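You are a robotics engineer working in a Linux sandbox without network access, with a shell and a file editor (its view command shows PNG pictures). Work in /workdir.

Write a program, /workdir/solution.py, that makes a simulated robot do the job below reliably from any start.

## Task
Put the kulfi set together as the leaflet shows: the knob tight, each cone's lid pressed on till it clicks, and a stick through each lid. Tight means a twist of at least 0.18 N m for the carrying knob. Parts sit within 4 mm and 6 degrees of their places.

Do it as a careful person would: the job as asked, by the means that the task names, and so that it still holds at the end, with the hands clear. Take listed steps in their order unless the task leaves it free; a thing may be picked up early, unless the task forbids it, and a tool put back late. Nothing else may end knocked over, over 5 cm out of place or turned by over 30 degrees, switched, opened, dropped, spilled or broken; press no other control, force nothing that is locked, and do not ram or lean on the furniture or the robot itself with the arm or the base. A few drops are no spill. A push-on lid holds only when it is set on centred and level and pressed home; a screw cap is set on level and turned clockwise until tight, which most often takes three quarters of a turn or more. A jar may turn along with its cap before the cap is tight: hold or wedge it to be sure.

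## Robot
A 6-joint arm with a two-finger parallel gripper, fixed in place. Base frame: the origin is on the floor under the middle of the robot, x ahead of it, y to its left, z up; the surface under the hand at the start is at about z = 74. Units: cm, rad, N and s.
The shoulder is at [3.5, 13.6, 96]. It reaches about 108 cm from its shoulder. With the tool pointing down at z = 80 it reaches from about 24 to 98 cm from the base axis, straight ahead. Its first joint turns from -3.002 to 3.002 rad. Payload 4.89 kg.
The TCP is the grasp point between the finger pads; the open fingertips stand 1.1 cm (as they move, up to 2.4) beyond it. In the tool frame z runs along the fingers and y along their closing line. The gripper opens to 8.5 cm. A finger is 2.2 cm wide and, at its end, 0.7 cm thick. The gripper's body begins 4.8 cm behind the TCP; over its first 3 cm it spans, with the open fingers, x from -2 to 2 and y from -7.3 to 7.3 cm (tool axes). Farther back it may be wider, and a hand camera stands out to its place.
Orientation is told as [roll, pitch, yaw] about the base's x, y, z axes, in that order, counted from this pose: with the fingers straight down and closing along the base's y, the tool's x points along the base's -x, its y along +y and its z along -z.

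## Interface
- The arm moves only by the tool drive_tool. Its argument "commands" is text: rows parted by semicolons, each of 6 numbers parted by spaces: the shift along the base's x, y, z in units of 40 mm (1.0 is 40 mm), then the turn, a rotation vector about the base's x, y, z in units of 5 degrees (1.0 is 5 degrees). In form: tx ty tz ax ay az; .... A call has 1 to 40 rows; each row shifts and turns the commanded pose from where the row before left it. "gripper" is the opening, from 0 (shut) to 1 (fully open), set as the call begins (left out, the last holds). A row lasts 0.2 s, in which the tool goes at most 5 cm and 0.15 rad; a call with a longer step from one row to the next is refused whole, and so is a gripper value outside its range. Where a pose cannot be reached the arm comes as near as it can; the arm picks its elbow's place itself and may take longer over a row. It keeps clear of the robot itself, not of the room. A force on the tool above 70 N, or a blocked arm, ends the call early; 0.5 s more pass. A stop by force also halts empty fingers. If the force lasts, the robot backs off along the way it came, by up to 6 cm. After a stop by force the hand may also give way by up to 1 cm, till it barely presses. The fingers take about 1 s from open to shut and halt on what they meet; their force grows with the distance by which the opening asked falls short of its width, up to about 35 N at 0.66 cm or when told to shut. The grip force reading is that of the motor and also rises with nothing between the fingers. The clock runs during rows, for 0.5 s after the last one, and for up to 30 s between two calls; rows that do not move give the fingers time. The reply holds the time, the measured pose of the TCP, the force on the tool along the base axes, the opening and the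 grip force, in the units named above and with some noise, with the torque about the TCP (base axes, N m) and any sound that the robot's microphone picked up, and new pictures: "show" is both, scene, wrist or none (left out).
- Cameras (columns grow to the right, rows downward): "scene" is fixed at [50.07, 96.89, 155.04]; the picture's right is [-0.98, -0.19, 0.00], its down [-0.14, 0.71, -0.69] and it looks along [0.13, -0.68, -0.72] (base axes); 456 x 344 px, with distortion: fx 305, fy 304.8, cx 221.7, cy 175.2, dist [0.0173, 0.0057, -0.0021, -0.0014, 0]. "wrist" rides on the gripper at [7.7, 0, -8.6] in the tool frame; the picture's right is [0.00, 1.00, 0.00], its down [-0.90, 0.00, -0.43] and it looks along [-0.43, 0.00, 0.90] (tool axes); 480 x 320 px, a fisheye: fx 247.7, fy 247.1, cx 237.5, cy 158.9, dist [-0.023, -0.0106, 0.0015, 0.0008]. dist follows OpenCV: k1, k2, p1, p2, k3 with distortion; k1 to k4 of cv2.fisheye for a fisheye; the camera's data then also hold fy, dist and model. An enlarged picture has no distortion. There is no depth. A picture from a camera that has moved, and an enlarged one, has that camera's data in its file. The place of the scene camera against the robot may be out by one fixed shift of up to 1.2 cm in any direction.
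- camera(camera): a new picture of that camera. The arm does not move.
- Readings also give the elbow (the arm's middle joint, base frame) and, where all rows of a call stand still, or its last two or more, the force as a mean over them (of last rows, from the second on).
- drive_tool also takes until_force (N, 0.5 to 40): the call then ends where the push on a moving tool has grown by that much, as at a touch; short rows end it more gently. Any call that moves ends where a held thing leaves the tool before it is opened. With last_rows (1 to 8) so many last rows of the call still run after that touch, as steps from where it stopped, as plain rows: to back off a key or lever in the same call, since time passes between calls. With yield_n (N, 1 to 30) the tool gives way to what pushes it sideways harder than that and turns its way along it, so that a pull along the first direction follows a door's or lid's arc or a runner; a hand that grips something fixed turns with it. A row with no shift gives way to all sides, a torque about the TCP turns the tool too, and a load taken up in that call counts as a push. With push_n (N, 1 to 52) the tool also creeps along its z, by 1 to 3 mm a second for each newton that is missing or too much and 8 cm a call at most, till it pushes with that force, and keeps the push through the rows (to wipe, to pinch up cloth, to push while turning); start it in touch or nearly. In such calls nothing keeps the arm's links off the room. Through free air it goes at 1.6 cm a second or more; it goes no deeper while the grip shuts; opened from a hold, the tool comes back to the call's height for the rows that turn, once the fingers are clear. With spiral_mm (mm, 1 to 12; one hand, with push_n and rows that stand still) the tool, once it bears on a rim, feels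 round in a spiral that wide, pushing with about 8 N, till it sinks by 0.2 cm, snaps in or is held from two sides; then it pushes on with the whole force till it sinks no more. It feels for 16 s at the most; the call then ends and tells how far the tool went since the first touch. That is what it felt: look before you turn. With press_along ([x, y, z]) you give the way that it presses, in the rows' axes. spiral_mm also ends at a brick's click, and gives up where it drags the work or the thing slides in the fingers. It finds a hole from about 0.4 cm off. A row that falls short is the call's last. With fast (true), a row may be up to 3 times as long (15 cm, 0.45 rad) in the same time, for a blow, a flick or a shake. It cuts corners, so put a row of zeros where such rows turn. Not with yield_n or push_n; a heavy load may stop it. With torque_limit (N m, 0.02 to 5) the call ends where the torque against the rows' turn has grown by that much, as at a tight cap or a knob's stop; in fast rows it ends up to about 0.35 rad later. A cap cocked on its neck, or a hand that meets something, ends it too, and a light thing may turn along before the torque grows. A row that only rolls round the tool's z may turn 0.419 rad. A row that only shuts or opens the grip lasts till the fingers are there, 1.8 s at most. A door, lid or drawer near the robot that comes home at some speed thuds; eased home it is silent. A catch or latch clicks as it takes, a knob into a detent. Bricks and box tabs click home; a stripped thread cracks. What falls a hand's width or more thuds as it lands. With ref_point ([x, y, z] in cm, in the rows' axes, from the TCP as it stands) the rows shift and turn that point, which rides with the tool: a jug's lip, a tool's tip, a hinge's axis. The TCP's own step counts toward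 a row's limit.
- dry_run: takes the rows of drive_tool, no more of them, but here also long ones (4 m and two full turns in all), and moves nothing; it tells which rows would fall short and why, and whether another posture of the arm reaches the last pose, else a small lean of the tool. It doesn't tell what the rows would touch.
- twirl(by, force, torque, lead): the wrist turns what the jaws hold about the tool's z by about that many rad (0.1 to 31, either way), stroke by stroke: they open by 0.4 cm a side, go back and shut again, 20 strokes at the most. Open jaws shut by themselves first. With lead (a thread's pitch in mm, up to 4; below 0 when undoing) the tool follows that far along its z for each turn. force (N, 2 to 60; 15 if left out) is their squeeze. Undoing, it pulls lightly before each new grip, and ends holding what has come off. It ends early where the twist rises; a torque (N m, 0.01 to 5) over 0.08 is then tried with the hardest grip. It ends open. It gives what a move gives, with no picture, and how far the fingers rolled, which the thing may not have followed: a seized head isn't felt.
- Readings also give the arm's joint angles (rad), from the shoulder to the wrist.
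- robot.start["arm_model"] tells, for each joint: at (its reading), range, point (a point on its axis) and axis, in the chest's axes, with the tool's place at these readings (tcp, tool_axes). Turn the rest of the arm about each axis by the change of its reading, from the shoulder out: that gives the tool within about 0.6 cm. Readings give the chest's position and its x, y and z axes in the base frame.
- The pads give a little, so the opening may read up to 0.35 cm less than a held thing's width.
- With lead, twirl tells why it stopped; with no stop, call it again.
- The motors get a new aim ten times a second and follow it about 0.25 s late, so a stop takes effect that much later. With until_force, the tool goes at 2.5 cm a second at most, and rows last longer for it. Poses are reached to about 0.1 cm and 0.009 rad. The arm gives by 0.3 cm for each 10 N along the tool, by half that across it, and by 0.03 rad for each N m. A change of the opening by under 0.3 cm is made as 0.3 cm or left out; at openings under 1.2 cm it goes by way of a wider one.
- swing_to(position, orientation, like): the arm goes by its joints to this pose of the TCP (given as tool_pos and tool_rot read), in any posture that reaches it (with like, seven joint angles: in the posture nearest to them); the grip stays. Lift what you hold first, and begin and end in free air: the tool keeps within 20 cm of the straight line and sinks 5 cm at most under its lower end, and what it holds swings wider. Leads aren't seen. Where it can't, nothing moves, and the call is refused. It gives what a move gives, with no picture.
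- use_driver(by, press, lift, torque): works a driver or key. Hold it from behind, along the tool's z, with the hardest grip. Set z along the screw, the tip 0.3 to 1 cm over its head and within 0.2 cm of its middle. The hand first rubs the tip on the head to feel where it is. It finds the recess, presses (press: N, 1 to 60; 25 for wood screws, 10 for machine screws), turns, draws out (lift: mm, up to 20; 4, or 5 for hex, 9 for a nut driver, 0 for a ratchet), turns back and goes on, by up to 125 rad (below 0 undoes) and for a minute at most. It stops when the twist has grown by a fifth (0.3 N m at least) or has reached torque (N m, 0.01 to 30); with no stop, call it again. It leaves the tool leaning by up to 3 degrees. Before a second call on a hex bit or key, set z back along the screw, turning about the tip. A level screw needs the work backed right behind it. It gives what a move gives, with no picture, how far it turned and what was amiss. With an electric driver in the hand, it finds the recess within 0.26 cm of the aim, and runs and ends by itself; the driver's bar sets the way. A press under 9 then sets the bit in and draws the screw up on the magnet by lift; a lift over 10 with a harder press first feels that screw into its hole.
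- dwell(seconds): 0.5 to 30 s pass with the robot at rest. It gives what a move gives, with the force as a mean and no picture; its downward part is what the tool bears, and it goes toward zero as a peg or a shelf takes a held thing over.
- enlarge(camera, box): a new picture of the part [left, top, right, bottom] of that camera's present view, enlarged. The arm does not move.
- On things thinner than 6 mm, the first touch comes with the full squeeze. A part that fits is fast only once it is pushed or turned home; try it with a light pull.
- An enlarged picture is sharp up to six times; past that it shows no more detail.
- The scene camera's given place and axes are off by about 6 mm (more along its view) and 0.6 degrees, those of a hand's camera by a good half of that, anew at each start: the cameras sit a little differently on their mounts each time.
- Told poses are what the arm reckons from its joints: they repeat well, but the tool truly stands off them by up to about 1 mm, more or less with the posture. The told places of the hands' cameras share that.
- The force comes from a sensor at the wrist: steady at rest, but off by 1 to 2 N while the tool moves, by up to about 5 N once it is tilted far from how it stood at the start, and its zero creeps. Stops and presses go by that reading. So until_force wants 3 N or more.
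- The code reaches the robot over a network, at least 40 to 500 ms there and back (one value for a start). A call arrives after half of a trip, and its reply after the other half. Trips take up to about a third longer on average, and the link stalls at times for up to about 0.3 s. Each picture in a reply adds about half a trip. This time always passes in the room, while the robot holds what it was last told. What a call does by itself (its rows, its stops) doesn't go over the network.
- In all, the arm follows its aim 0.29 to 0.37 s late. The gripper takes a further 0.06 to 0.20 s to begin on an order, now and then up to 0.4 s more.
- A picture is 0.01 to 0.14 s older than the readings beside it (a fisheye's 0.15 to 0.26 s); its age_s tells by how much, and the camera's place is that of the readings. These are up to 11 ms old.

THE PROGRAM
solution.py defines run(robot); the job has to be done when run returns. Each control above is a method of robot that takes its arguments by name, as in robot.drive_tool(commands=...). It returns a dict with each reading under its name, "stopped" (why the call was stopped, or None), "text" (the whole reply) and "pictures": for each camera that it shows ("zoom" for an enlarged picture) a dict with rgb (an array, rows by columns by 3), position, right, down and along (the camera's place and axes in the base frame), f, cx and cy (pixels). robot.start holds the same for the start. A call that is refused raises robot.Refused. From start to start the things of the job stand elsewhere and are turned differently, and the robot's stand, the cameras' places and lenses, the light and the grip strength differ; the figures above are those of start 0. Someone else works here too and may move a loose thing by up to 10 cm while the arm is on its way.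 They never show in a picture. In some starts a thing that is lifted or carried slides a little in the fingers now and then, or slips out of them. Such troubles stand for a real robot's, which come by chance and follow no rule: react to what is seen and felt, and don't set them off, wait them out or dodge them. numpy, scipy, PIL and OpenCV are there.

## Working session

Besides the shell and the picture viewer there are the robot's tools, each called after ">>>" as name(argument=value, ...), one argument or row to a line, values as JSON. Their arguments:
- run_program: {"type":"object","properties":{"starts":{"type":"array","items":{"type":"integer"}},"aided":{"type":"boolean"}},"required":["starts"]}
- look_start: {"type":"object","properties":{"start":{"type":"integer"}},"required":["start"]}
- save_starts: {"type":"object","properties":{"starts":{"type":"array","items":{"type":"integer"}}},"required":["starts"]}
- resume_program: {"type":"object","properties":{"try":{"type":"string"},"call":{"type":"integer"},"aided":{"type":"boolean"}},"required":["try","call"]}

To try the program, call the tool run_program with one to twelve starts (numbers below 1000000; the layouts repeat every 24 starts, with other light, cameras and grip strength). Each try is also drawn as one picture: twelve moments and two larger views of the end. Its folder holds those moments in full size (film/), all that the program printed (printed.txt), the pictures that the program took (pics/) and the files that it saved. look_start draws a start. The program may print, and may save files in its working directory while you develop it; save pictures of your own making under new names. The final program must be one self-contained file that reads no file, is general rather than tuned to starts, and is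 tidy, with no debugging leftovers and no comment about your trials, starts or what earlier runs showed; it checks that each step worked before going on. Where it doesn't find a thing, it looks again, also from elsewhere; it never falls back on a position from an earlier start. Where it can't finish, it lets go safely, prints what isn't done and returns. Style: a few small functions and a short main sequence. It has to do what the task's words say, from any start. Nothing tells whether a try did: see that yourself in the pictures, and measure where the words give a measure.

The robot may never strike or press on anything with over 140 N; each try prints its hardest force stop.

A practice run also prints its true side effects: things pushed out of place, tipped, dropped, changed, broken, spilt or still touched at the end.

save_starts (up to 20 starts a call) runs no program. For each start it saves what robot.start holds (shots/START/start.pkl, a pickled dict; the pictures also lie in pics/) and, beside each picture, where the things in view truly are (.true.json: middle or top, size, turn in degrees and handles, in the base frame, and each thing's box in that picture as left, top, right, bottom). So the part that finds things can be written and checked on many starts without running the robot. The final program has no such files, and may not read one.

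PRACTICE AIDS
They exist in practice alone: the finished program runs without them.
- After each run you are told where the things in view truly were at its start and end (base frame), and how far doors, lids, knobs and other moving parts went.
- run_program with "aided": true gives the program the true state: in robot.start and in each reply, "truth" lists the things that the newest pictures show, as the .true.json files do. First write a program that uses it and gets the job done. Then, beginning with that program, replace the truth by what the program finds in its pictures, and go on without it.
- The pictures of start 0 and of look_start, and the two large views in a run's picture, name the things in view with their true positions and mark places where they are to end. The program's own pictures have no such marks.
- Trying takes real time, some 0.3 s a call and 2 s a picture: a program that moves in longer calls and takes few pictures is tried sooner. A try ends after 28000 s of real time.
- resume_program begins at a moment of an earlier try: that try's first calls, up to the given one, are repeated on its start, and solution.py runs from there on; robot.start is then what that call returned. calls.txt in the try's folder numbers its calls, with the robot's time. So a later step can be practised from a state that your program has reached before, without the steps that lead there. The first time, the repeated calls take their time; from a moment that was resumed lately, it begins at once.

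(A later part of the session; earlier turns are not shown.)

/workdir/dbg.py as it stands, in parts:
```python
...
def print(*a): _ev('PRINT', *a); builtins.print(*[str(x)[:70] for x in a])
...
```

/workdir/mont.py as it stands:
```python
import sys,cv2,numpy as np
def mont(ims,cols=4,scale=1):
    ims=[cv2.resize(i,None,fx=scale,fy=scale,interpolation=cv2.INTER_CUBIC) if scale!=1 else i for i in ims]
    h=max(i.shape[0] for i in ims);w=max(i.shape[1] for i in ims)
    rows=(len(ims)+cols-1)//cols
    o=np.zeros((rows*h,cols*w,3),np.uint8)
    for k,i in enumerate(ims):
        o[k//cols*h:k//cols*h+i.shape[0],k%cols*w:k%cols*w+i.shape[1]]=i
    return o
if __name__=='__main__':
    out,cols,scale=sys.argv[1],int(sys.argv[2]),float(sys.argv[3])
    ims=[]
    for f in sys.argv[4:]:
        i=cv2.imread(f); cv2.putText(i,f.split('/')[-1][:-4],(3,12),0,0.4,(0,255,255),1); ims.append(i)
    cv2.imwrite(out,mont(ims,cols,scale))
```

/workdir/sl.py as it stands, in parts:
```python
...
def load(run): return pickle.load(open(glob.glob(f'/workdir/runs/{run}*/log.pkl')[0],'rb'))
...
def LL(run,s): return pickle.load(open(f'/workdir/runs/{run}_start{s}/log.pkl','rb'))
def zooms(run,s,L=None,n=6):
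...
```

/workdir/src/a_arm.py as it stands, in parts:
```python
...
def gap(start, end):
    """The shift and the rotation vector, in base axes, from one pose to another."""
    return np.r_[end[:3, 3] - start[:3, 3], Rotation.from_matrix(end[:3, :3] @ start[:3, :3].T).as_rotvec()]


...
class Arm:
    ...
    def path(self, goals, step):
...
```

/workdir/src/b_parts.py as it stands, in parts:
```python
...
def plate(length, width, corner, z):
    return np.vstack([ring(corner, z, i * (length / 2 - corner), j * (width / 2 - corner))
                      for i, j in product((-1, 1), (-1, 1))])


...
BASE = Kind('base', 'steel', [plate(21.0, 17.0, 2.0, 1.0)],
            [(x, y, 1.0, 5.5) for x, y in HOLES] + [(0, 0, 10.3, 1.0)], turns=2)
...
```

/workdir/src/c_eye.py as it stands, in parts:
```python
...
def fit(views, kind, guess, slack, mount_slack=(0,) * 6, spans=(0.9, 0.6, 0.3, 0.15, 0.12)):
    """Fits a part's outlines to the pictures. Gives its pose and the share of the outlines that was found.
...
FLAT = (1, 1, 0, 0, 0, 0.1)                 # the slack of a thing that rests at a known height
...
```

```bash
cd /workdir && cat ev.py dev.py sl.py sv.py; ls runs | tail -20; python3 ev.py 022 | cut -c1-200
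```

```text
# python3 ev.py RUN : anomalies of each start ; ev.py RUN START from to : raw events by call number
import sys,glob,re
run=sys.argv[1]
if len(sys.argv)>2:
    for l in open(glob.glob(f'/workdir/runs/{run}_start{sys.argv[2]}/events.txt')[0]):
        m=re.match(r'\[(\d+) ',l)
        if not m or int(sys.argv[3])<=int(m[1])<=int(sys.argv[4]): print(l.rstrip()[:230])
    sys.exit()
NOM={'rack':(-.2,.25),'knob':(.6,1),'cone':(-.2,.2),'lid':(0,.35),'stick':(-.25,.25)}
for f in sorted(glob.glob(f'/workdir/runs/{run}*/events.txt'),key=lambda f:(f.split('/')[-2][:3],int(f.split('start')[1].split('/')[0]))):
    print('==',f.split('/')[-2]); n=0
    for l in open(f):
        w=l.split(); show=False
        if not l.startswith('['): show=True
        elif w[2]=='SURVEY':
            n+=1; c=''.join(sorted(x.split('(')[0] for x in w[3:])); show=n>1 or c!='bcccccckllllllrssssss'
        elif w[2] in('PRINT','STOP','SPIRAL'): show=True
        elif w[2]=='CAL': show=w[3]=='rack'
        elif w[2]=='sound': show=w[-1]!='snap'
        elif w[2]=='lowered': show=not NOM[w[3]][0]<float(w[4])<NOM[w[3]][1]
        elif w[2]=='pick': show=int(w[6])>24
        elif w[2][0]=='#':
            d=[abs(float(x)) for x in w[8].split(',')]; q=float(w[5][2:6])
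            show='F' in w[5] or q<(.55 if w[3]!='check_base' else .35) or max(d)>(.9 if w[4]=='stick' else .45 if w[3]=='measure' else .28)
        if show: print(' ',l.rstrip()[:200])
import pickle, glob, types, sys, time
import numpy as np, cv2
from mont import mont
src=''.join(open(f).read() for f in sorted(glob.glob('/workdir/src/*.py')))
exec(compile(src,'src','exec'),globals())
np.set_printoptions(precision=3,suppress=True,linewidth=200)
def fake_eye(table, mount=np.eye(4)):
    e=types.SimpleNamespace(arm=types.SimpleNamespace(),mount=mount,table_colour=np.array(table,float)); return e
def mkview(e,l,width=8.5):
    T=shift(*l['tool_pos']); T[:3,:3]=Rotation.from_euler('xyz',l['tool_rot']).as_matrix()@DOWN[:3,:3]
    e.arm.tool=T; e.arm.width=l.get('width',width); return View(e,l['pic'])
def draw(v,kind,pose,im=None,col=(0,255,0),label=''):
    im=v.picture['rgb'][...,::-1].copy() if im is None else im
    for c in kind.outlines:
        P,N=silhouette(moved(inv(v.camera)@pose,c)); s=v.shows(P)
        for u,w,k in zip(*pixels(v.picture,P),s):
            if abs(u)<2000 and abs(w)<2000: cv2.circle(im,(int(u*16),int(w*16)),14,col if k else (255,0,255),-1,cv2.LINE_AA,4)
    if label: cv2.putText(im,label,(3,14),0,0.5,(0,255,255),1)
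    return im
def survey(s):
    L=pickle.load(open(f'/workdir/runs/{"006" if s<36 else "016"}_start{s}/log.pkl','rb'))
    T={}
    for l in L['log']:
        for t in l['truth']: T[(t['name'],tuple(t['centre']))]=t
    return L,list(T.values())
def tpose(t,z=TABLE): return shift(*t['centre'][:2],z)@turn(z=np.radians(t['yaw']))
def xyw(p): return np.r_[p[:3,3],np.degrees(np.arctan2(p[1,0],p[0,0]))]
# python3 sl.py RUN idx... : overlays of logged measurements -> v/a.png
from dev import *
KINDS={k.name:k for k in (BASE,RACK,KNOB,CONE,LID,STICK,BLOCK)}
def load(run): return pickle.load(open(glob.glob(f'/workdir/runs/{run}*/log.pkl')[0],'rb'))
def lview(l,mount=None,table=None):
    e=fake_eye(l.get('table',table),l.get('mount',mount)); e.arm.tool=l['tool']; e.arm.width=l['width']
    p=dict(l['pic'])
    if p['rgb'].ndim<3: p['rgb']=cv2.imdecode(p['rgb'],1)
    return View(e,p)
def lkind(l):
    k=KINDS[l['kind']]
    return CONE_SIDE if k is CONE and l['material']=='steel' else k
if __name__=='__main__':
    L=load(sys.argv[1])['log']; ims=[]
    for i in map(int,sys.argv[2:]):
        l=L[i]; v=lview(l); ims.append(draw(v,lkind(l),l['pose'],label=f"{i} {l['kind']} {l['tag']} {l['share']:.2f}"))
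    cv2.imwrite('v/a.png',mont(ims,4,0.75))
import json,os
def LL(run,s): return pickle.load(open(f'/workdir/runs/{run}_start{s}/log.pkl','rb'))
def zooms(run,s,L=None,n=6):
    L=L or LL(run,s); S=L['surveys'][0]; e=fake_eye(S['table']); V=[]
    calls=[c for c in L['calls']]; lens=S['views'][0]
    on_tool=inv(lens['tool'])@camera_pose(lens['pic'])
    for f in sorted(glob.glob(f'/workdir/runs/{run}_start{s}/pics/*zoom*.json'))[:n]:
        p=json.load(open(f)); p['rgb']=cv2.imread(f[:-4]+'png')[...,::-1].copy()
        e.arm.tool=camera_pose(p)@inv(on_tool); e.arm.width=8.5; V.append(View(e,p))
    return V
# all surveys as lists of Views
from sl import *
def old(s):
    L,T=survey(s)
    e=fake_eye(np.median([l['pic']['rgb'][40:190,120:360] for l in L['log'][:6]],(0,1,2)))
    V=[mkview(e,l) for l in L['log']]
    t=[t for t in T if t['name']=='carrier base'][0]
    Z=[mkview(e,l) for l in L.get('zooms',[])] or V
    fit(Z,BASE,tpose(t),FLAT,mount_slack=(.5,.5,.5,.01,.01,.01),spans=(1.5,1,.6,.3,.15,.12))
    return V
def new(d,k=0):
    S=pickle.load(open(f'/workdir/runs/{d}/log.pkl','rb'))['surveys'][k]
    V=[lview(l,S['mount'],S['table']) for l in S['views']]
    for v in V: v.eye=V[0].eye
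    return V
def allsv(pat='0[2-9][0-9]'):
    for s in range(24,48): yield str(s),old(s)
    for f in sorted(glob.glob(f'/workdir/runs/{pat}_start*/log.pkl')):
        d=f.split('/')[-2]
        try: yield d,new(d)
        except Exception as e: pass
def abl(v):
    rgb=cv2.GaussianBlur(v.picture['rgb'].astype(np.float32),(0,0),.7)
    r,g,b=np.moveaxis(np.log((rgb+8)/(v.eye.table_colour+8)),-1,0); return np.dstack([g-r,g-b,g])
def sample(V,P):
    o=[]
    for v in V:
        q=moved(inv(v.camera),P); q=q[v.shows(q)&(norm(q,axis=1)<50)]; c,r=pixels(v.picture,q); o.append(abl(v)[r.round().astype(int),c.round().astype(int)])
    return np.vstack(o)
def plot(sets,ax,title,n=480):
    im=np.full((n,n,3),255,np.uint8); f=lambda x,y:((np.asarray(x)-ax[0])/(ax[1]-ax[0])*n,(ax[3]-np.asarray(y))/(ax[3]-ax[2])*n)
    for t in np.arange(-2,2.01,.2):
        u,w=f(t,t); cv2.line(im,(int(u),0),(int(u),n),(220,)*3); cv2.line(im,(0,int(w)),(n,int(w)),(220,)*3)
        cv2.putText(im,f'{t:.1f}',(int(u),n-3),0,.35,(0,0,0)); cv2.putText(im,f'{t:.1f}',(0,int(w)),0,.35,(0,0,0))
    for x,y,c in sets:
        u,w=f(x,y); k=(u>0)&(u<n-1)&(w>0)&(w<n-1); im[w[k].astype(int),u[k].astype(int)]=c
    cv2.putText(im,title,(40,15),0,.5,(0,0,0)); return im
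016_start47
017_start1
018_start49
019_start49
019_start50
020_start49
021_start51
021_start52
021_start53
021_start54
021_start55
021_start56
022_start57
022_start58
022_start59
022_start60
022_start61
022_start62
022_start63
022_start64
== 022_start57
  [46 t98] #2 inspect rack q=0.85F 81.92,22.91,86.87 d 0.09,-0.15,-0.35 -0,-1,0
  [49 t107] lowered rack 0.44 off -0.06,0.01
  [64 t132] CAL rack q=0.98 81.94,23.08 mount 0.01,-0.12,0.27 -0.05,0.05,-0.10
  [68 t141] #4 measure knob q=0.97 62.01,60.24,74.00 d 0.86,-0.19,-0.00 -0,-0,-0
  [79 t160] lowered knob 1.27 off -0.06,-0.07
  [80 t178] PRINT knob: the knob did not go onto the thread
  [83 t182] #8 inspect knob q=0.53 81.69,23.04,88.46 d 0.01,0.02,-0.00 0,-0,-1
  [84 t182] #9 check_base rack q=0.95 80.94,22.74,75.00 d 1.00,-0.34,0.00 -0,0,2
  [87 t187] lowered knob 1.28 off 0.01,-0.02
  [88 t205] PRINT knob: the knob did not go onto the thread
  [94 t218] lowered knob -0.05 off -0.05,-0.02
  [118 t271] SURVEY l(72,-2) l(83,-6) l(66,-20) l(81,-16) l(53,-15) l(91,3) b(88,41) s(87,37) s(90,41) s(89,45) s(86,45) s(91,37) s(87,41) c(56,6) c(63,-7) c(64,9) c(96,-11) c(82,-30) c(74,9) k(48,62)
  [122 t281] #11 measure knob q=0.98 47.94,62.43,74.00 d -0.51,0.68,0.00 -0,0,-2
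  [133 t301] lowered knob 1.29 off -0.03,-0.03
  [134 t319] PRINT knob: the knob did not go onto the thread
  [138 t322] #16 check_base rack q=0.91 79.99,22.92,75.00 d 0.34,0.25,0.00 -0,0,-1
  [269 t743] lowered lid 0.45 off 0.03,0.03
  [391 t956] lowered lid 0.49 off -0.00,-0.04
  [442 t1057] #86 measure stick q=0.96 85.60,44.02,74.51 d 0.30,-1.23,-0.05 -2,-0,0
  [510 t1209] PRINT The kulfi set is put together.
== 022_start58
  [46 t93] #2 inspect rack q=0.94F 68.09,23.48,86.70 d 0.07,0.04,-0.21 -0,0,-0
  [64 t127] CAL rack q=0.99 68.21,23.48 mount -0.02,-0.02,0.23 0.06,0.01,0.01
  [64 t127] pick knob 93.3,52.6,74.0 tilt 40 spin 0.9 room 1.3
  [76 t160] #6 inspect knob q=0.48 50.06,-26.56,77.99 d -0.16,-0.02,0.14 -0,0,-0
  [79 t165] lowered knob -0.03 off 0.07,-0.07
  [246 t634] lowered lid 0.51 off 0.08,0.01
  [271 t674] lowered lid 0.49 off 0.04,0.01
  [346 t804] lowered lid 0.48 off 0.03,-0.01
  [468 t1108] PRINT The kulfi set is put together.
== 022_start59
  [46 t99] #2 inspect rack q=0.94F 61.02,17.72,86.71 d -0.04,-0.00,-0.25 -0,0,-0
  [49 t106] lowered rack 3.93 off 0.01,-0.01
  [50 t106] SPIRAL 60.77,18.01,82.36 -0,-0,-0 2.6  row 1: it sank and bears again, or is held from two sides; the commanded pose i ch: [-0.05, 0.15, -0.04]
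  [53 t120] #3 confirm rack q=0.96F 60.84,17.92,75.26 d 0.12,-0.01,-0.26 0,0,0
  [65 t142] CAL rack q=0.98 60.91,17.84 mount 0.06,0.01,0.21 0.13,-0.09,-0.11
  [69 t152] #4 measure knob q=1.00 87.29,51.60,74.00 d -0.46,0.33,0.13 0,0,1
  [79 t173] lowered knob 0.05 off -0.00,0.05
  [223 t611] lowered lid 0.49 off 0.01,0.02
  [295 t740] lowered lid 0.45 off -0.00,0.08
  [318 t779] lowered lid 0.51 off 0.04,-0.00
  [321 t783] STOP 53.36,17.23,86.37 0,0,0 2.36  row 6: the force on the tool passed its limit at 70 N (the readings are from af
  [353 t840] STOP 62.85,25.21,91.40 0,1,-1 2.28  row 4: the held thing left the tool; the commanded pose is now the measured one
  [353 t841] PRINT lid: stopped in row 4: the held thing left the tool; the commanded pose is now the measured one
  [376 t890] SURVEY b(84,38) s(85,43) s(86,38) s(81,42) s(82,38) s(86,35) s(82,34)
  [376 t890] PRINT lid: the base is not to be seen
  [400 t941] SURVEY b(84,38) s(85,43) s(86,38) s(81,42) s(82,38) s(86,35) s(82,34)
  [400 t941] PRINT lid: the base is not to be seen
  [424 t993] SURVEY b(84,38) s(85,43) s(86,38) s(81,42) s(82,38) s(86,35) s(82,34)
  [424 t993] PRINT lid: the base is not to be seen
  [424 t993] PRINT Not done: a lid could not be fitted.
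== 022_start60
  [64 t140] CAL rack q=0.99 60.67,18.48 mount -0.02,-0.01,0.25 0.09,0.08,-0.04
  [79 t168] lowered knob 1.32 off 0.07,0.00
  [80 t168] SPIRAL 60.68,18.49,87.01 2,0,1 3.03  row 1: it sank and bears again, or is held from two sides; the commanded pose i touch: [-0.02, 0.0, 0.0]
  [208 t587] lowered lid 0.45 off -0.03,-0.02
  [228 t623] STOP 55.46,4.80,97.30 0,0,-0 0.0 thud row 17: the held thing left the tool; the commanded pose is now the measured on
  [228 t627] PRINT lid: stopped in row 17: the held thing left the tool; the commanded pose is now the measured one
  [251 t674] SURVEY l(81,-6) l(58,-17) l(74,3) l(55,2) l(71,-25) b(79,33) s(79,29) s(82,36) s(76,30) s(81,33) s(79,38) s(77,34)
  [361 t886] lowered lid 0.44 off 0.01,-0.03
  [370 t900] STOP 55.89,24.44,90.71 -0,1,0 2.31  row 3: the held thing left the tool; the commanded pose is now the measured one
  [370 t901] PRINT lid: stopped in row 3: the held thing left the tool; the commanded pose is now the measured one
  [393 t951] SURVEY b(79,33) s(82,36) s(76,30) s(79,29) s(77,34) s(81,33) s(79,38)
  [393 t951] PRINT lid: no lid is in sight and in reach
  [417 t1006] SURVEY b(79,33) s(82,36) s(79,29) s(76,31) s(77,34) s(81,33) s(79,38)
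  [417 t1006] PRINT lid: no lid is in sight and in reach
  [441 t1060] SURVEY b(79,33) s(79,29) s(79,37) s(76,30) s(82,36) s(81,33) s(77,34)
  [441 t1060] PRINT lid: no lid is in sight and in reach
  [441 t1060] PRINT Not done: a lid could not be fitted.
== 022_start61
  [46 t102] #2 inspect rack q=0.89F 54.69,21.13,86.72 d 0.19,-0.01,-0.21 0,1,0
  [49 t110] lowered rack 2.58 off 0.02,-0.02
  [53 t135] #3 confirm rack q=0.93F 54.48,20.79,75.34 d -0.00,-0.29,-0.34 1,0,-0
  [53 t135] PRINT rack: the rack is not in its place
  [76 t186] SURVEY l(48,-3) l(58,-7) l(66,3) l(60,-27) l(78,22) l(88,-20) b(74,46) s(76,42) s(76,46) s(76,50) s(72,42) s(72,50) s(72,47) c(83,-10) c(34,12) c(82,1) c(76,-9) c(72,13) c(69,-28) k(75,59)
  [76 t186] PRINT rack: the base is not to be seen
  [100 t241] SURVEY l(48,-3) l(58,-7) l(66,3) l(60,-27) l(78,22) l(88,-20) b(74,46) s(76,42) s(76,46) s(76,50) s(72,42) s(72,50) s(72,47) c(83,-10) c(34,12) c(82,1) c(76,-9) c(72,13) c(69,-28) k(75,59
  [100 t241] PRINT rack: the base is not to be seen
  [124 t296] SURVEY l(48,-3) l(58,-7) l(66,3) l(60,-27) l(78,22) l(88,-20) b(74,46) s(76,42) s(76,46) s(76,50) s(72,42) s(72,50) s(72,47) c(83,-10) c(34,12) c(82,1) c(76,-9) c(72,13) c(69,-28) k(75,59
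  [124 t296] PRINT rack: the base is not to be seen
  [124 t296] PRINT Not done: a rack could not be fitted.
== 022_start62
  [42 t86] #1 measure rack q=0.57 48.89,49.37,74.00 d 2.23,-1.24,0.00 0,0,-0
  [42 t86] PRINT rack: the rack has moved
  [66 t139] SURVEY r(44,46) l(36,-15) l(42,17) l(49,-0) l(62,-1) l(70,1) l(81,-16) b(78,46) s(76,46) s(76,50) s(80,50) s(81,42) s(77,41) s(80,46) c(40,9) c(59,-14) c(80,25) c(56,-25) c(70,-11) c(67,-2
  [77 t163] #4 inspect rack q=1.00F 62.88,23.44,86.94 d 0.05,0.02,-0.45 0,-1,0
  [80 t170] lowered rack 3.60 off 0.03,0.06
  [84 t197] #5 confirm rack q=1.00F 62.60,23.70,75.29 d 0.24,0.06,-0.29 -0,0,1
  [96 t219] CAL rack q=0.97 62.67,23.64 mount -0.03,-0.06,0.31 0.07,0.00,0.13
  [110 t250] lowered knob -0.01 off -0.00,0.06
  [305 t799] lowered lid 0.46 off 0.00,0.00
  [379 t933] lowered lid 0.46 off 0.03,-0.00
  [387 t946] STOP 55.38,21.92,90.99 -1,-1,-0 2.32  row 3: the held thing left the tool; the commanded pose is now the measured one
  [387 t947] PRINT lid: stopped in row 3: the held thing left the tool; the commanded pose is now the measured one
  [410 t996] SURVEY b(78,46) s(77,46) s(80,45) s(81,42) s(76,50) s(80,50) s(77,42)
  [410 t996] PRINT lid: no lid is in sight and in reach
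  [434 t1049] SURVEY b(78,46) s(80,46) s(76,46) s(75,50) s(80,50) s(81,42) s(76,42)
  [434 t1049] PRINT lid: no lid is in sight and in reach
  [458 t1102] SURVEY b(78,46) s(81,42) s(76,50) s(76,46) s(80,46) s(80,50) s(76,42)
  [458 t1102] PRINT lid: no lid is in sight and in reach
  [458 t1102] PRINT Not done: a lid could not be fitted.
== 022_start63
  [46 t120] #2 inspect rack q=0.96F 54.15,18.35,86.77 d 0.12,-0.13,-0.30 -1,0,-0
  [49 t129] lowered rack 3.24 off -0.01,-0.10
  [53 t157] #3 confirm rack q=1.00F 54.07,18.38,75.31 d 0.12,-0.02,-0.31 -1,0,0
  [65 t184] CAL rack q=0.98 54.13,18.47 mount 0.02,-0.07,0.29 0.01,-0.07,0.07
  [80 t221] lowered knob 1.37 off 0.06,-0.10
  [81 t221] SPIRAL 54.04,18.42,86.93 0,-0,0 3.0  row 1: it sank and bears again, or is held from two sides; the commanded pose i ch: [-0.16, 0.06, -0.65]
  [188 t633] #37 check_base rack q=0.29 54.14,18.48,75.00 d -0.03,-0.01,0.00 -0,-0,-0
  [188 t633] PRINT cone: the rack is not where it was expected
  [192 t638] #39 check_base rack q=0.29 54.13,18.49,75.00 d -0.04,0.00,0.00 -0,-0,-0
  [192 t638] PRINT cone: the rack is not where it was expected
  [222 t719] SURVEY l(46,-4) l(62,-20) l(53,-30) l(73,-17) l(95,-5) l(83,-29) b(75,35) s(75,31) s(79,32) s(77,36) s(76,39) s(73,38) s(73,35) c(36,56)
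  [234 t748] #44 check_base rack q=0.30 54.10,18.48,75.00 d -0.06,0.02,0.00 -0,0,-0
  [234 t748] PRINT cone: the rack is not where it was expected
  [238 t754] #46 check_base rack q=0.30 54.15,18.49,75.00 d -0.09,-0.01,0.00 0,0,0
  [291 t877] STOP 49.81,18.62,91.01 -0,-0,-1 2.28  row 3: the held thing left the tool; the commanded pose is now the measured one
  [291 t879] PRINT lid: stopped in row 3: the held thing left the tool; the commanded pose is now the measured one
  [314 t935] SURVEY l(62,-20) l(73,-17) l(95,-5) l(83,-29) b(75,35) s(77,36) s(75,30) s(79,32) s(76,39) s(72,39) s(74,35)
  [327 t971] #60 press_lid cone q=0.11 49.65,16.84,75.00 d 0.40,-1.67,-0.00 0,0,-1
  [327 t971] PRINT lid: the cone is not where it was expected
  [333 t986] lowered lid -0.02 off -0.03,0.00
  [356 t1042] SURVEY l(53,-7) l(73,-17) l(95,-5) l(83,-28) b(75,35) s(75,31) s(79,32) s(77,36) s(76,39) s(73,35) s(72,38)
  [369 t1076] #65 press_lid cone q=0.07 49.55,16.84,75.00 d 0.59,-1.63,-0.00 -0,0,-1
  [369 t1076] PRINT lid: the cone is not where it was expected
  [373 t1081] #67 press_lid cone q=0.09 49.57,16.82,75.00 d 0.58,-1.66,-0.00 -0,0,-0
  [373 t1081] PRINT lid: the cone is not where it was expected
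  [373 t1081] PRINT Not done: a lid could not be fitted.
== 022_start64
  [39 t93] #0 measure rack q=0.06 55.00,49.71,74.00 d -1.48,-0.37,-0.00 -0,0,0
  [39 t93] PRINT rack: the rack is not where it was expected
  [63 t151] SURVEY r(48,50) l(41,-5) l(80,-12) l(52,9) l(50,20) l(65,-13) l(93,-16) b(78,53) s(80,49) s(80,57) s(76,49) s(80,53) s(76,53) s(76,56) c(77,38) c(84,2) c(82,12) c(59,3) c(56,-8) c(75,2) k(
  [73 t173] STOP 67.44,20.05,94.08 -0,0,0 0.0 thud row 22: the held thing left the tool; the commanded pose is now the measured on
  [73 t179] PRINT rack: stopped in row 22: the held thing left the tool; the commanded pose is now the measured one
  [96 t233] SURVEY l(41,-5) l(80,-12) l(52,9) l(50,20) l(65,-13) l(93,-16) b(78,53) s(80,49) s(80,57) s(76,49) s(80,53) s(76,53) s(76,56) c(77,38) c(84,2) c(82,12) c(59,3) c(56,-8) c(75,2) k(61,66)
  [96 t233] PRINT rack: the base is not to be seen
  [120 t292] SURVEY l(41,-5) l(80,-12) l(52,9) l(50,20) l(65,-13) l(93,-16) b(78,53) s(80,49) s(80,57) s(76,49) s(80,53) s(76,53) s(76,56) c(77,38) c(84,2) c(82,12) c(59,3) c(56,-8) c(75,2) k(61,66)
  [120 t292] PRINT rack: the base is not to be seen
  [120 t292] PRINT Not done: a rack could not be fitted.
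```

```bash
cd /workdir && python3 ev.py 022 57 64 150; grep -h -E "lowered knob|inspect knob|twirl" runs/02[12]*/events.txt | cut -c1-140 | awk '/inspect knob/ || /lowered knob/' | head -70
```

```text
[64 t132] CAL rack q=0.98 81.94,23.08 mount 0.01,-0.12,0.27 -0.05,0.05,-0.10
[64 t132] pick knob 62.6,60.8,74.0 tilt 0 spin -0.1 room 5.1
[68 t141] #4 measure knob q=0.97 62.01,60.24,74.00 d 0.86,-0.19,-0.00 -0,-0,-0
[71 t146] #5 measure knob q=0.90 62.01,60.19,74.00 d 0.03,-0.05,0.00 0,0,1
[73 t150] width 3.05
[75 t155] #6 inspect knob q=0.56 81.93,22.98,88.90 d -0.00,-0.11,0.00 -0,-0,-0
[76 t155] #7 check_base rack q=0.96 81.94,23.09,75.00 d 0.01,0.01,-0.00 0,0,0
[79 t158] touch 81.88,23.21,87.54 1,-0,0 3.05
[79 t160] lowered knob 1.27 off -0.06,-0.07
[80 t178] PRINT knob: the knob did not go onto the thread
[83 t182] #8 inspect knob q=0.53 81.69,23.04,88.46 d 0.01,0.02,-0.00 0,-0,-1
[84 t182] #9 check_base rack q=0.95 80.94,22.74,75.00 d 1.00,-0.34,0.00 -0,0,2
[87 t185] touch 80.99,22.89,87.55 0,-1,-0 3.0
[87 t187] lowered knob 1.28 off 0.01,-0.02
[88 t205] PRINT knob: the knob did not go onto the thread
[91 t212] #10 inspect knob q=0.97 47.86,62.47,77.77 d 0.03,0.08,-0.00 0,0,2
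[94 t216] touch 47.92,62.47,77.32 0,-0,1 3.0
[94 t218] lowered knob -0.05 off -0.05,-0.02
[118 t271] SURVEY l(72,-2) l(83,-6) l(66,-20) l(81,-16) l(53,-15) l(91,3) b(88,41) s(87,37) s(90,41) s(89,45) s(86,45) s(91,37) s(87,41) c(56,6) c(63,-7) c(64,9) c(96,-11) c(82,-30) c(74,9) k(48,62)
[118 t271] pick knob 48.0,61.6,74.0 tilt 0 spin -0.0 room 5.1
[122 t281] #11 measure knob q=0.98 47.94,62.43,74.00 d -0.51,0.68,0.00 -0,0,-2
[125 t286] #12 measure knob q=0.92 47.96,62.38,74.00 d 0.02,-0.04,-0.00 0,-0,0
[127 t290] width 3.0
[129 t296] #13 inspect knob q=0.71 80.34,22.55,88.92 d 0.02,-0.11,0.00 -0,-0,-1
[130 t296] #14 check_base rack q=0.90 80.38,22.75,75.00 d -0.07,0.04,0.00 0,0,0
[133 t299] touch 80.36,22.86,87.55 0,-1,-0 3.0
[133 t301] lowered knob 1.29 off -0.03,-0.03
[134 t319] PRINT knob: the knob did not go onto the thread
[137 t322] #15 inspect knob q=0.78 80.30,22.79,88.88 d -0.03,-0.01,-0.00 -0,0,-0
[138 t322] #16 check_base rack q=0.91 79.99,22.92,75.00 d 0.34,0.25,0.00 -0,0,-1
[141 t326] touch 79.95,23.00,86.97 1,-0,2 3.0
[141 t328] lowered knob 0.71 off -0.01,-0.06
[142 t328] twirl 80.01,23.02,86.66 0.08,-0.02,-0.02 strokes: 7
[143 t399] twirl 80.00,23.00,86.35 0.10,0.04,-0.02 strokes: 6
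[144 t466] twirl 80.01,23.02,86.25 0.16,0.04,-0.02 stopped: the twist at the wrist rose to the torque asked for
[146 t505] #17 confirm knob q=1.00 79.95,22.94,82.90 d 0.04,0.02,-0.00 -0,-0,-1
[146 t505] pick cone 55.7,6.4,74.0 tilt 0 spin -0.1 room 4.5
[150 t513] #18 measure cone q=1.00 55.59,6.59,74.00 d 0.13,0.13,-0.00 0,-0,-0
[62 t143] #6 inspect knob q=1.00 42.34,22.42,78.00 d -0.03,0.02,0.00 0,-0,0
[64 t147] lowered knob -0.00 off 0.01,0.03
[76 t170] #9 inspect knob q=0.31 82.31,28.54,88.86 d -0.09,0.14,-0.00 0,0,-0
[79 t175] lowered knob 1.41 off 0.05,0.01
[62 t159] #6 inspect knob q=0.82 66.57,13.04,88.88 d 0.01,0.05,0.00 -0,-0,2
[65 t165] lowered knob 1.35 off 0.05,-0.01
[62 t144] #6 inspect knob q=0.93 48.86,33.30,77.99 d -0.09,0.11,0.06 1,-0,1
[64 t148] lowered knob 0.01 off 0.02,-0.01
[76 t173] #9 inspect knob q=0.90 77.07,17.69,88.90 d -0.05,-0.02,0.00 -0,0,0
[79 t178] lowered knob 0.75 off 0.11,0.03
[62 t131] #6 inspect knob q=0.92 62.42,24.19,88.91 d -0.05,-0.06,0.00 -0,0,0
[65 t136] lowered knob 0.74 off 0.03,0.08
[62 t149] #6 inspect knob q=0.82 64.35,13.95,88.91 d 0.18,0.06,-0.00 -0,-0,-0
[65 t154] lowered knob 0.91 off 0.03,0.10
[75 t155] #6 inspect knob q=0.56 81.93,22.98,88.90 d -0.00,-0.11,0.00 -0,-0,-0
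[79 t160] lowered knob 1.27 off -0.06,-0.07
[83 t182] #8 inspect knob q=0.53 81.69,23.04,88.46 d 0.01,0.02,-0.00 0,-0,-1
[87 t187] lowered knob 1.28 off 0.01,-0.02
[91 t212] #10 inspect knob q=0.97 47.86,62.47,77.77 d 0.03,0.08,-0.00 0,0,2
[94 t218] lowered knob -0.05 off -0.05,-0.02
[129 t296] #13 inspect knob q=0.71 80.34,22.55,88.92 d 0.02,-0.11,0.00 -0,-0,-1
[133 t301] lowered knob 1.29 off -0.03,-0.03
[137 t322] #15 inspect knob q=0.78 80.30,22.79,88.88 d -0.03,-0.01,-0.00 -0,0,-0
[141 t328] lowered knob 0.71 off -0.01,-0.06
[76 t160] #6 inspect knob q=0.48 50.06,-26.56,77.99 d -0.16,-0.02,0.14 -0,0,-0
[79 t165] lowered knob -0.03 off 0.07,-0.07
[91 t192] #9 inspect knob q=0.84 68.07,23.44,88.96 d 0.05,-0.05,0.00 -0,0,1
[95 t197] lowered knob 0.75 off -0.09,-0.00
[76 t168] #6 inspect knob q=1.00 39.99,30.28,78.00 d 0.01,-0.11,-0.00 -0,-0,-0
[79 t173] lowered knob 0.05 off -0.00,0.05
[91 t196] #9 inspect knob q=0.98 60.93,17.67,88.89 d -0.02,-0.13,-0.00 0,-0,-3
[95 t202] lowered knob 0.72 off -0.01,0.01
[75 t162] #6 inspect knob q=0.73 60.71,18.53,88.91 d -0.01,0.06,-0.00 0,-0,-1
[79 t168] lowered knob 1.32 off 0.07,0.00
[107 t244] #8 inspect knob q=1.00 38.00,69.19,77.95 d 0.02,-0.02,-0.00 -0,0,-1
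[110 t250] lowered knob -0.01 off -0.00,0.06
[122 t275] #11 inspect knob q=0.91 62.76,23.48,88.92 d -0.06,-0.17,0.00 0,0,1
[126 t281] lowered knob 0.71 off 0.02,0.02
[76 t213] #6 inspect knob q=0.75 54.14,18.52,88.92 d -0.01,0.07,-0.00 -0,0,0
[80 t221] lowered knob 1.37 off 0.06,-0.10
```

```bash
cd /workdir && python3 - <<'E'
import pickle
for s,cs in ((57,(79,80,87,88,133,134,141,142)),(60,(79,80)),(63,(49,50,80,81)),(61,(49,50,51)),(62,(80,81,82))):
    L=pickle.load(open(f'runs/022_start{s}/log.pkl','rb'))
    for c in L['calls']:
        if c[0] in cs: print(s,c[0],c[1],c[2],{k:v for k,v in c[3].items() if k!='tool_rot'})
E
ls runs/022_start57; sed -n 78,82p runs/022_start57/calls.txt | cut -c1-400
```

```text
57 79 drive_tool {'until_force': 4.0} {'time_s': 160.5, 'tool_pos': [81.88, 23.21, 87.54], 'ft_force': [0.8, -0.3, 0.3], 'width': 3.05, 'stopped': "stopped in row 8: the force on the tool changed by as much as was asked; the commanded pose now lies on the row's line, as far along as the tool got", 'heard': None}
57 80 drive_tool {'push_n': 8, 'spiral_mm': 5, 'press_along': [0, 0, -1]} {'time_s': 178.3, 'tool_pos': [81.4, 22.99, 87.0], 'ft_force': [5.3, 0.7, 7.6], 'width': 3.0, 'stopped': None, 'heard': None}
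57 87 drive_tool {'until_force': 4.0} {'time_s': 187.2, 'tool_pos': [80.99, 22.89, 87.55], 'ft_force': [0.2, -0.6, -0.1], 'width': 3.0, 'stopped': "stopped in row 8: the force on the tool changed by as much as was asked; the commanded pose now lies on the row's line, as far along as the tool got", 'heard': None}
57 88 drive_tool {'push_n': 8, 'spiral_mm': 5, 'press_along': [0, 0, -1]} {'time_s': 205.0, 'tool_pos': [80.51, 22.81, 86.95], 'ft_force': [1.3, -2.0, 4.2], 'width': 3.0, 'stopped': None, 'heard': None}
57 133 drive_tool {'until_force': 4.0} {'time_s': 301.3, 'tool_pos': [80.36, 22.86, 87.55], 'ft_force': [0.1, -0.6, -0.4], 'width': 3.0, 'stopped': "stopped in row 8: the force on the tool changed by as much as was asked; the commanded pose now lies on the row's line, as far along as the tool got", 'heard': None}
57 134 drive_tool {'push_n': 8, 'spiral_mm': 5, 'press_along': [0, 0, -1]} {'time_s': 319.0, 'tool_pos': [80.28, 23.05, 86.96], 'ft_force': [4.8, -0.5, 1.6], 'width': 3.0, 'stopped': None, 'heard': None}
57 141 drive_tool {'until_force': 4.0} {'time_s': 328.2, 'tool_pos': [79.95, 23.0, 86.97], 'ft_force': [1.3, -0.4, 1.5], 'width': 3.0, 'stopped': "stopped in row 9: the force on the tool changed by as much as was asked; the commanded pose now lies on the row's line, as far along as the tool got", 'heard': None}
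57 142 twirl {'by': 31, 'lead': 1.25, 'torque': 0.27} {'time_s': 398.6, 'tool_pos': [80.01, 23.02, 86.66], 'ft_force': [-0.1, -0.7, -0.2], 'width': 4.51, 'stopped': None, 'heard': None}
60 79 drive_tool {'until_force': 4.0} {'time_s': 167.8, 'tool_pos': [60.75, 18.46, 87.58], 'ft_force': [0.5, -0.3, -0.2], 'width': 3.03, 'stopped': "stopped in row 7: the force on the tool changed by as much as was asked; the commanded pose now lies on the row's line, as far along as the tool got", 'heard': None}
60 80 drive_tool {'push_n': 8, 'spiral_mm': 5, 'press_along': [0, 0, -1]} {'time_s': 172.9, 'tool_pos': [60.68, 18.49, 87.01], 'ft_force': [2.0, 0.4, 0.6], 'width': 3.03, 'stopped': 'stopped in row 1: it sank and bears again, or is held from two sides; the commanded pose is now the measured one', 'heard': None}
63 49 drive_tool {'until_force': 4.0} {'time_s': 129.4, 'tool_pos': [54.05, 18.69, 85.35], 'ft_force': [-0.1, -0.9, -1.2], 'width': 2.0, 'stopped': "stopped in row 15: the force on the tool changed by as much as was asked; the commanded pose now lies on the row's line, as far along as the tool got", 'heard': None}
63 50 drive_tool {'push_n': 8, 'spiral_mm': 5, 'press_along': [0, 0, -1]} {'time_s': 151.9, 'tool_pos': [54.12, 18.62, 82.26], 'ft_force': [3.4, -4.3, 6.4], 'width': 2.0, 'stopped': None, 'heard': None}
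63 80 drive_tool {'until_force': 4.0} {'time_s': 220.8, 'tool_pos': [54.2, 18.37, 87.59], 'ft_force': [-0.7, -1.0, 0.3], 'width': 3.0, 'stopped': "stopped in row 7: the force on the tool changed by as much as was asked; the commanded pose now lies on the row's line, as far along as the tool got", 'heard': None}
63 81 drive_tool {'push_n': 8, 'spiral_mm': 5, 'press_along': [0, 0, -1]} {'time_s': 225.3, 'tool_pos': [54.04, 18.42, 86.93], 'ft_force': [0.2, -0.3, 0.5], 'width': 3.0, 'stopped': 'stopped in row 1: it sank and bears again, or is held from two sides; the commanded pose is now the measured one', 'heard': None}
61 49 drive_tool {'until_force': 4.0} {'time_s': 110.2, 'tool_pos': [54.92, 20.7, 84.84], 'ft_force': [1.6, -0.9, -1.2], 'width': 2.6, 'stopped': "stopped in row 17: the force on the tool changed by as much as was asked; the commanded pose now lies on the row's line, as far along as the tool got", 'heard': None}
61 50 drive_tool {'push_n': 8, 'spiral_mm': 5, 'press_along': [0, 0, -1]} {'time_s': 130.5, 'tool_pos': [54.67, 20.55, 82.34], 'ft_force': [12.5, 0.0, 4.6], 'width': 2.6, 'stopped': None, 'heard': None}
61 51 drive_tool {'gripper': 0.44705882352941173} {'time_s': 132.9, 'tool_pos': [54.67, 20.55, 82.34], 'ft_force': [0.5, 0.1, -0.1], 'width': 3.84, 'stopped': None, 'heard': None}
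62 80 drive_tool {'until_force': 4.0} {'time_s': 170.1, 'tool_pos': [62.93, 23.57, 85.6], 'ft_force': [0.2, 0.6, -0.9], 'width': 2.0, 'stopped': "stopped in row 14: the force on the tool changed by as much as was asked; the commanded pose now lies on the row's line, as far along as the tool got", 'heard': None}
62 81 drive_tool {'push_n': 8, 'spiral_mm': 5, 'press_along': [0, 0, -1]} {'time_s': 192.6, 'tool_pos': [62.65, 23.74, 82.33], 'ft_force': [10.2, -1.6, 3.0], 'width': 2.0, 'stopped': None, 'heard': None}
62 82 drive_tool {'gripper': 0.3764705882352941} {'time_s': 195.4, 'tool_pos': [62.65, 23.75, 82.34], 'ft_force': [0.1, -0.3, -0.2], 'width': 3.2, 'stopped': None, 'heard': None}
calls.txt
events.txt
film
film.png
log.pkl
pics
printed.txt
solution.py
78 158.4 s drive_tool
79 160.5 s drive_tool
80 178.3 s drive_tool
81 179.6 s drive_tool
82 181.8 s drive_tool
```

```bash
cd /workdir && python3 - <<'E'
import pickle
for s,cs in ((59,range(315,330)),(59,range(292,304))):
    L=pickle.load(open(f'runs/022_start{s}/log.pkl','rb'))
    for c in L['calls']:
        if c[0] in cs: r=c[3]; print(s,c[0],c[2],r['time_s'],r['tool_pos'],r['ft_force'],r['width'],(r['stopped'] or '')[:60],r['heard'])
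E
cat runs/022_start59/printed.txt | tail; python3 - <<'E'
import sys; sys.path.insert(0,'/workdir')
from sl import *
import glob
res={}
for d in sorted(glob.glob('/workdir/runs/022_start*')):
    s=int(d.split('start')[1]); L=LL('022',s)
    ms=[l['mount'] for l in L['log'] if l['kind']=='knob']
    if not ms: continue
    V=zooms('022',s,L); base=L['surveys'][0]['base']
    for dims in ((21,17,2,1),(20.8,16.8,1.9,1),(20.7,16.7,1.9,1),(21,17,2,.75),(20.8,16.8,1.9,.9)):
        V[0].eye.mount=np.eye(4)
        k=replace(BASE,outlines=[plate(*dims)])
        p,q=fit(V,k,base,FLAT,mount_slack=(0.5,)*3+(0.01,)*3,spans=(1.5,1,.6,.3,.15,.12))
        g=gap(V[0].eye.mount,ms[0]); res.setdefault(dims,[]).append(np.r_[g[:3],np.degrees(g[3:]),q])
for k,v in res.items(): print(k,np.mean(v,0),np.std(v,0))
E
```

```text
59 316 {} 775.7 [53.44, 17.26, 88.58] [0.7, 0.3, 0.2] 1.31  None
59 317 {} 777.0 [53.45, 17.26, 88.09] [0.4, 0.4, -0.1] 1.31  None
59 318 {'until_force': 4.0} 779.3 [53.48, 17.28, 86.59] [0.6, 0.4, -0.4] 1.31 stopped in row 8: the force on the tool changed by as much a None
59 319 {'gripper': 0.27058823529411763} 781.1 [53.49, 17.29, 86.6] [0.5, 0.2, -0.3] 2.36  None
59 320 {} 782.8 [53.29, 17.23, 87.33] [0.7, 0.2, -0.6] 2.36  None
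59 321 {'until_force': 4.0} 784.5 [53.36, 17.23, 86.37] [0.3, 0.4, 0.0] 2.36 stopped in row 6: the force on the tool passed its limit at  None
59 322 {} 786.0 [53.36, 17.21, 86.22] [0.2, 0.5, -0.1] 2.36  None
59 323 {} 787.6 [53.33, 17.24, 86.01] [0.1, 0.2, 1.8] 2.36  None
59 324 {} 789.1 [53.37, 17.24, 85.99] [-0.1, 0.4, 6.9] 2.36  None
59 325 {} 790.6 [53.47, 17.24, 85.95] [-0.7, 0.2, 11.8] 2.36  None
59 326 {} 792.2 [53.42, 17.19, 85.86] [-1.3, 0.0, 15.6] 2.36  snap
59 327 {} 793.9 [53.33, 17.24, 92.22] [0.3, 0.2, -0.8] 2.36  None
59 329 {} 795.5 [53.33, 17.23, 94.04] [0.7, 0.6, -1.2] 2.36  None
59 293 {} 737.0 [68.56, 18.37, 88.51] [0.3, 0.3, 0.3] 1.41  None
59 294 {} 738.3 [68.51, 18.48, 88.07] [0.5, 0.2, 0.0] 1.41  None
59 295 {'until_force': 4.0} 740.5 [68.53, 18.5, 86.53] [0.6, 0.6, 0.0] 1.41 stopped in row 8: the force on the tool changed by as much a None
59 296 {'gripper': 0.27058823529411763} 742.4 [68.53, 18.5, 86.54] [0.3, 0.3, 0.2] 2.28  None
59 297 {} 744.2 [68.47, 18.34, 87.31] [0.7, 0.1, 0.0] 2.28  None
59 298 {'until_force': 4.0} 746.0 [68.42, 18.33, 86.39] [0.5, 0.5, 0.9] 2.28 stopped in row 6: the force on the tool changed by as much a None
59 299 {} 747.5 [68.43, 18.33, 86.38] [0.2, 0.4, 4.3] 2.28  None
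59 300 {} 749.0 [68.51, 18.37, 86.36] [-0.7, 0.7, 11.0] 2.28  None
59 301 {} 750.6 [68.42, 18.31, 85.89] [0.1, 0.9, 5.2] 2.28  snap
59 302 {} 752.3 [68.43, 18.3, 92.66] [1.0, 0.6, -1.2] 2.28  None
lid: stopped in row 4: the held thing left the tool; the commanded pos
lid: the base is not to be seen
lid: the base is not to be seen
lid: the base is not to be seen
Not done: a lid could not be fitted.
(21, 17, 2, 1) [ 0.001 -0.045  0.259  0.052 -0.003 -0.005  1.   ] [0.029 0.043 0.035 0.056 0.06  0.086 0.   ]
(20.8, 16.8, 1.9, 1) [ 0.006 -0.062  0.183  0.008 -0.017  0.006  1.   ] [0.036 0.04  0.03  0.054 0.07  0.097 0.   ]
(20.7, 16.7, 1.9, 1) [ 0.002 -0.07   0.139 -0.014 -0.009 -0.004  1.   ] [0.033 0.037 0.035 0.048 0.061 0.099 0.   ]
(21, 17, 2, 0.75) [ 0.002  0.062  0.034  0.05  -0.004 -0.006  1.   ] [0.029 0.043 0.035 0.057 0.06  0.086 0.   ]
(20.8, 16.8, 1.9, 0.9) [ 0.007 -0.02   0.093  0.007 -0.017  0.005  1.   ] [0.036 0.041 0.03  0.054 0.069 0.097 0.   ]
```

View /workdir/runs/022_start64/film.png

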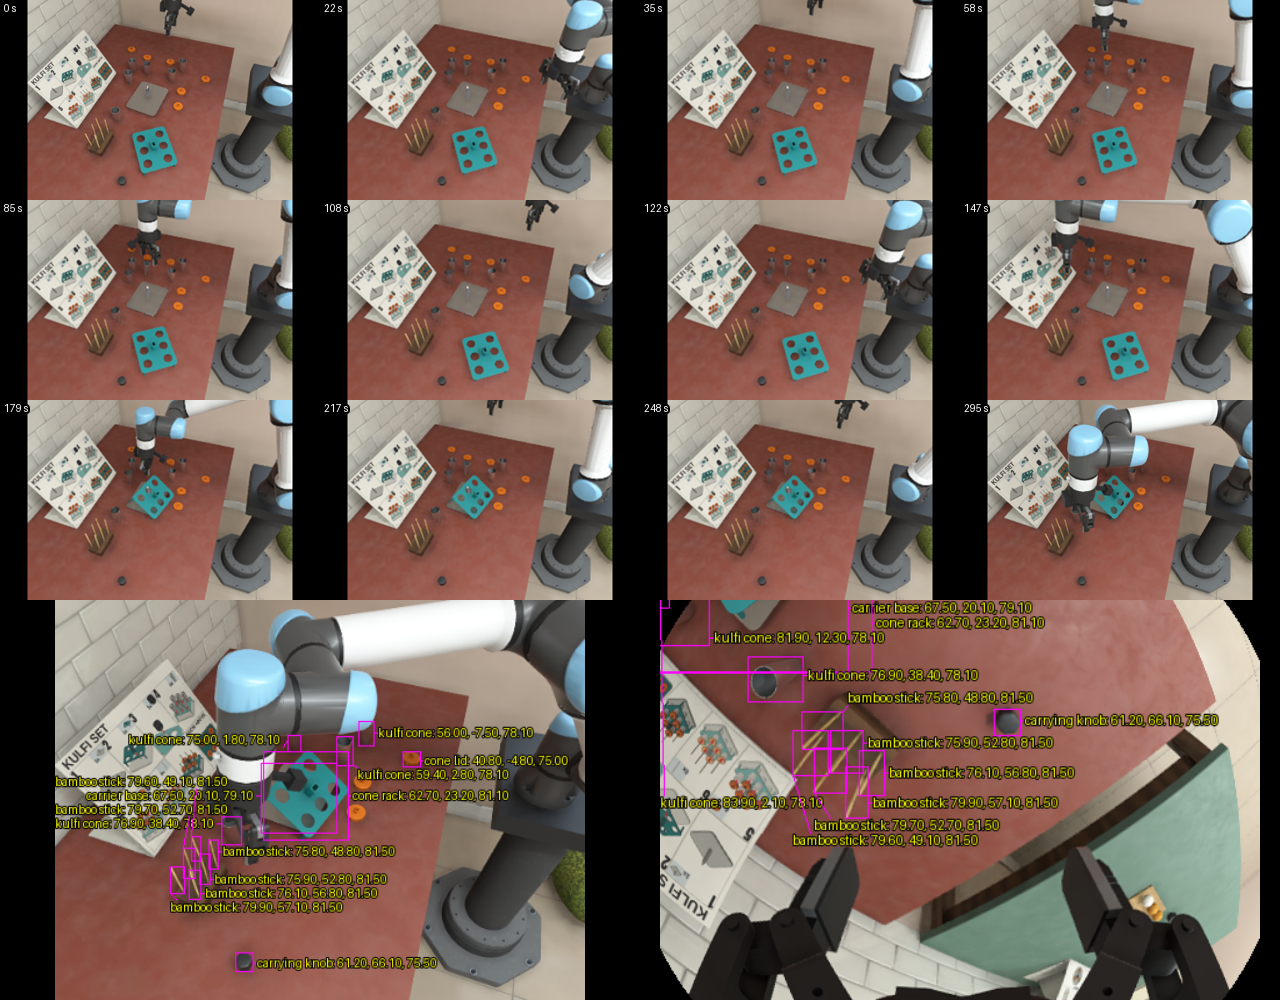

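```bash
cd /workdir
cat runs/018_start49/events.txt 2>/dev/null | cut -c1-200 | tail -20; python3 - <<'E'
import sys; sys.path.insert(0,'/workdir')
from sl import *
L=LL('018',49); print(L.keys(), len(L['log']), len(L.get('surveys') or []))
for i,l in enumerate(L['log']): print(i,l['kind'],l.get('tag'),l['pose'][:3,3],l['share'])
E
ls runs/018_start49/pics | tail -30 | tr '\n' ' '
```

```text
[175 t457.8] #12 see knob flat q=0.67 at [74.77 69.2  74.  ] d [0.09 0.84 0.  ] [0.  0.  0.9]
[178 t464.2] #13 see knob flat q=0.56 at [75.31 69.52 74.  ] d [0.54 0.31 0.  ] [ 0.  0. -2.]
[178 t464.2] PRINT knob: the knob has moved
[202 t528.8] survey block(79,46) stick(77,47) stick(83,49) stick(79,42) stick(79,50) stick(81,45) stick(75,44) lid(43,1) lid(55,-13) lid(65,-10) lid(37,16) lid(56,12) lid(48,22) cone(77,30) cone(78,3)
[202 t528.8] pick knob [74.71 68.4  74.  ] tilt 16 spin -0.1 room 4.9
[206 t540.3] #14 see knob flat q=0.67 at [74.79 69.22 74.  ] d [0.08 0.82 0.  ] [0.  0.  0.8]
[209 t546.7] #15 see knob flat q=0.48 at [75.34 69.51 74.  ] d [0.55 0.29 0.  ] [ 0.  0. -0.]
[209 t546.7] PRINT knob: the knob has moved
[233 t610.7] survey block(79,46) stick(79,42) stick(81,45) stick(79,50) stick(75,44) stick(83,49) stick(77,47) lid(43,1) lid(55,-13) lid(65,-10) lid(37,16) lid(56,12) lid(48,22) cone(77,30) cone(78,3)
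[233 t610.7] pick knob [74.67 68.37 74.  ] tilt 16 spin -0.1 room 4.9
[237 t622.5] #16 see knob flat q=0.67 at [74.78 69.22 74.  ] d [0.11 0.85 0.  ] [0.  0.  0.8]
[240 t628.8] #17 see knob flat q=0.52 at [75.3  69.56 74.  ] d [0.51 0.33 0.  ] [ 0.   0.  -1.1]
[240 t628.8] PRINT knob: the knob has moved
[264 t693.3] survey block(79,46) stick(77,47) stick(83,49) stick(79,50) stick(79,42) stick(81,45) stick(75,44) lid(43,1) lid(55,-13) lid(65,-10) lid(37,16) lid(56,12) lid(48,22) cone(77,30) cone(78,3)
[264 t693.3] pick knob [74.67 68.37 74.  ] tilt 16 spin -0.1 room 4.9
[268 t705.3] #18 see knob flat q=0.67 at [74.77 69.24 74.  ] d [0.1  0.87 0.  ] [0.  0.  0.5]
[271 t711.5] #19 see knob flat q=0.54 at [75.32 69.54 74.  ] d [0.55 0.3  0.  ] [ 0.   0.  -2.6]
[271 t711.5] PRINT knob: the knob has moved
[271 t711.5] PRINT Not done: a knob could not be fitted.
[272 t715.4] real 553
dict_keys(['log', 'surveys']) 20 8
0 rack flat [56.877 57.571 74.   ] 0.9772079772079773
1 rack flat [56.856 57.544 74.   ] 0.9047619047619048
2 rack held [62.582 28.22  85.954] 0.9547738693467337
3 rack free [62.68  28.172 75.076] 1.0
4 knob flat [49.352 43.185 74.   ] 0.8518518518518519
5 knob flat [49.364 43.111 74.   ] 0.7407407407407407
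6 knob held [62.862 28.258 88.86 ] 0.7
7 rack flat [62.746 28.189 75.   ] 0.8215297450424929
8 knob flat [74.894 69.198 74.   ] 0.7407407407407407
9 knob flat [75.314 69.585 74.   ] 0.6296296296296297
10 knob flat [74.78  69.243 74.   ] 0.6666666666666666
11 knob flat [75.345 69.517 74.   ] 0.5
12 knob flat [74.766 69.204 74.   ] 0.6666666666666666
13 knob flat [75.31  69.517 74.   ] 0.5555555555555556
14 knob flat [74.79  69.222 74.   ] 0.6666666666666666
15 knob flat [75.338 69.515 74.   ] 0.48148148148148145
16 knob flat [74.781 69.222 74.   ] 0.6666666666666666
17 knob flat [75.296 69.555 74.   ] 0.5185185185185185
18 knob flat [74.774 69.236 74.   ] 0.6666666666666666
19 knob flat [75.321 69.538 74.   ] 0.5370370370370371
276_wrist.json 276_wrist.png 280_zoom.json 280_zoom.png 283_zoom.json 283_zoom.png 290_wrist.json 290_wrist.png 292_wrist.json 292_wrist.png 294_wrist.json 294_wrist.png 297_wrist.json 297_wrist.png 299_wrist.json 299_wrist.png 301_wrist.json 301_wrist.png 303_wrist.json 303_wrist.png 305_wrist.json 305_wrist.png 307_wrist.json 307_wrist.png 309_wrist.json 309_wrist.png 314_zoom.json 314_zoom.png 317_zoom.json 317_zoom.png 
```

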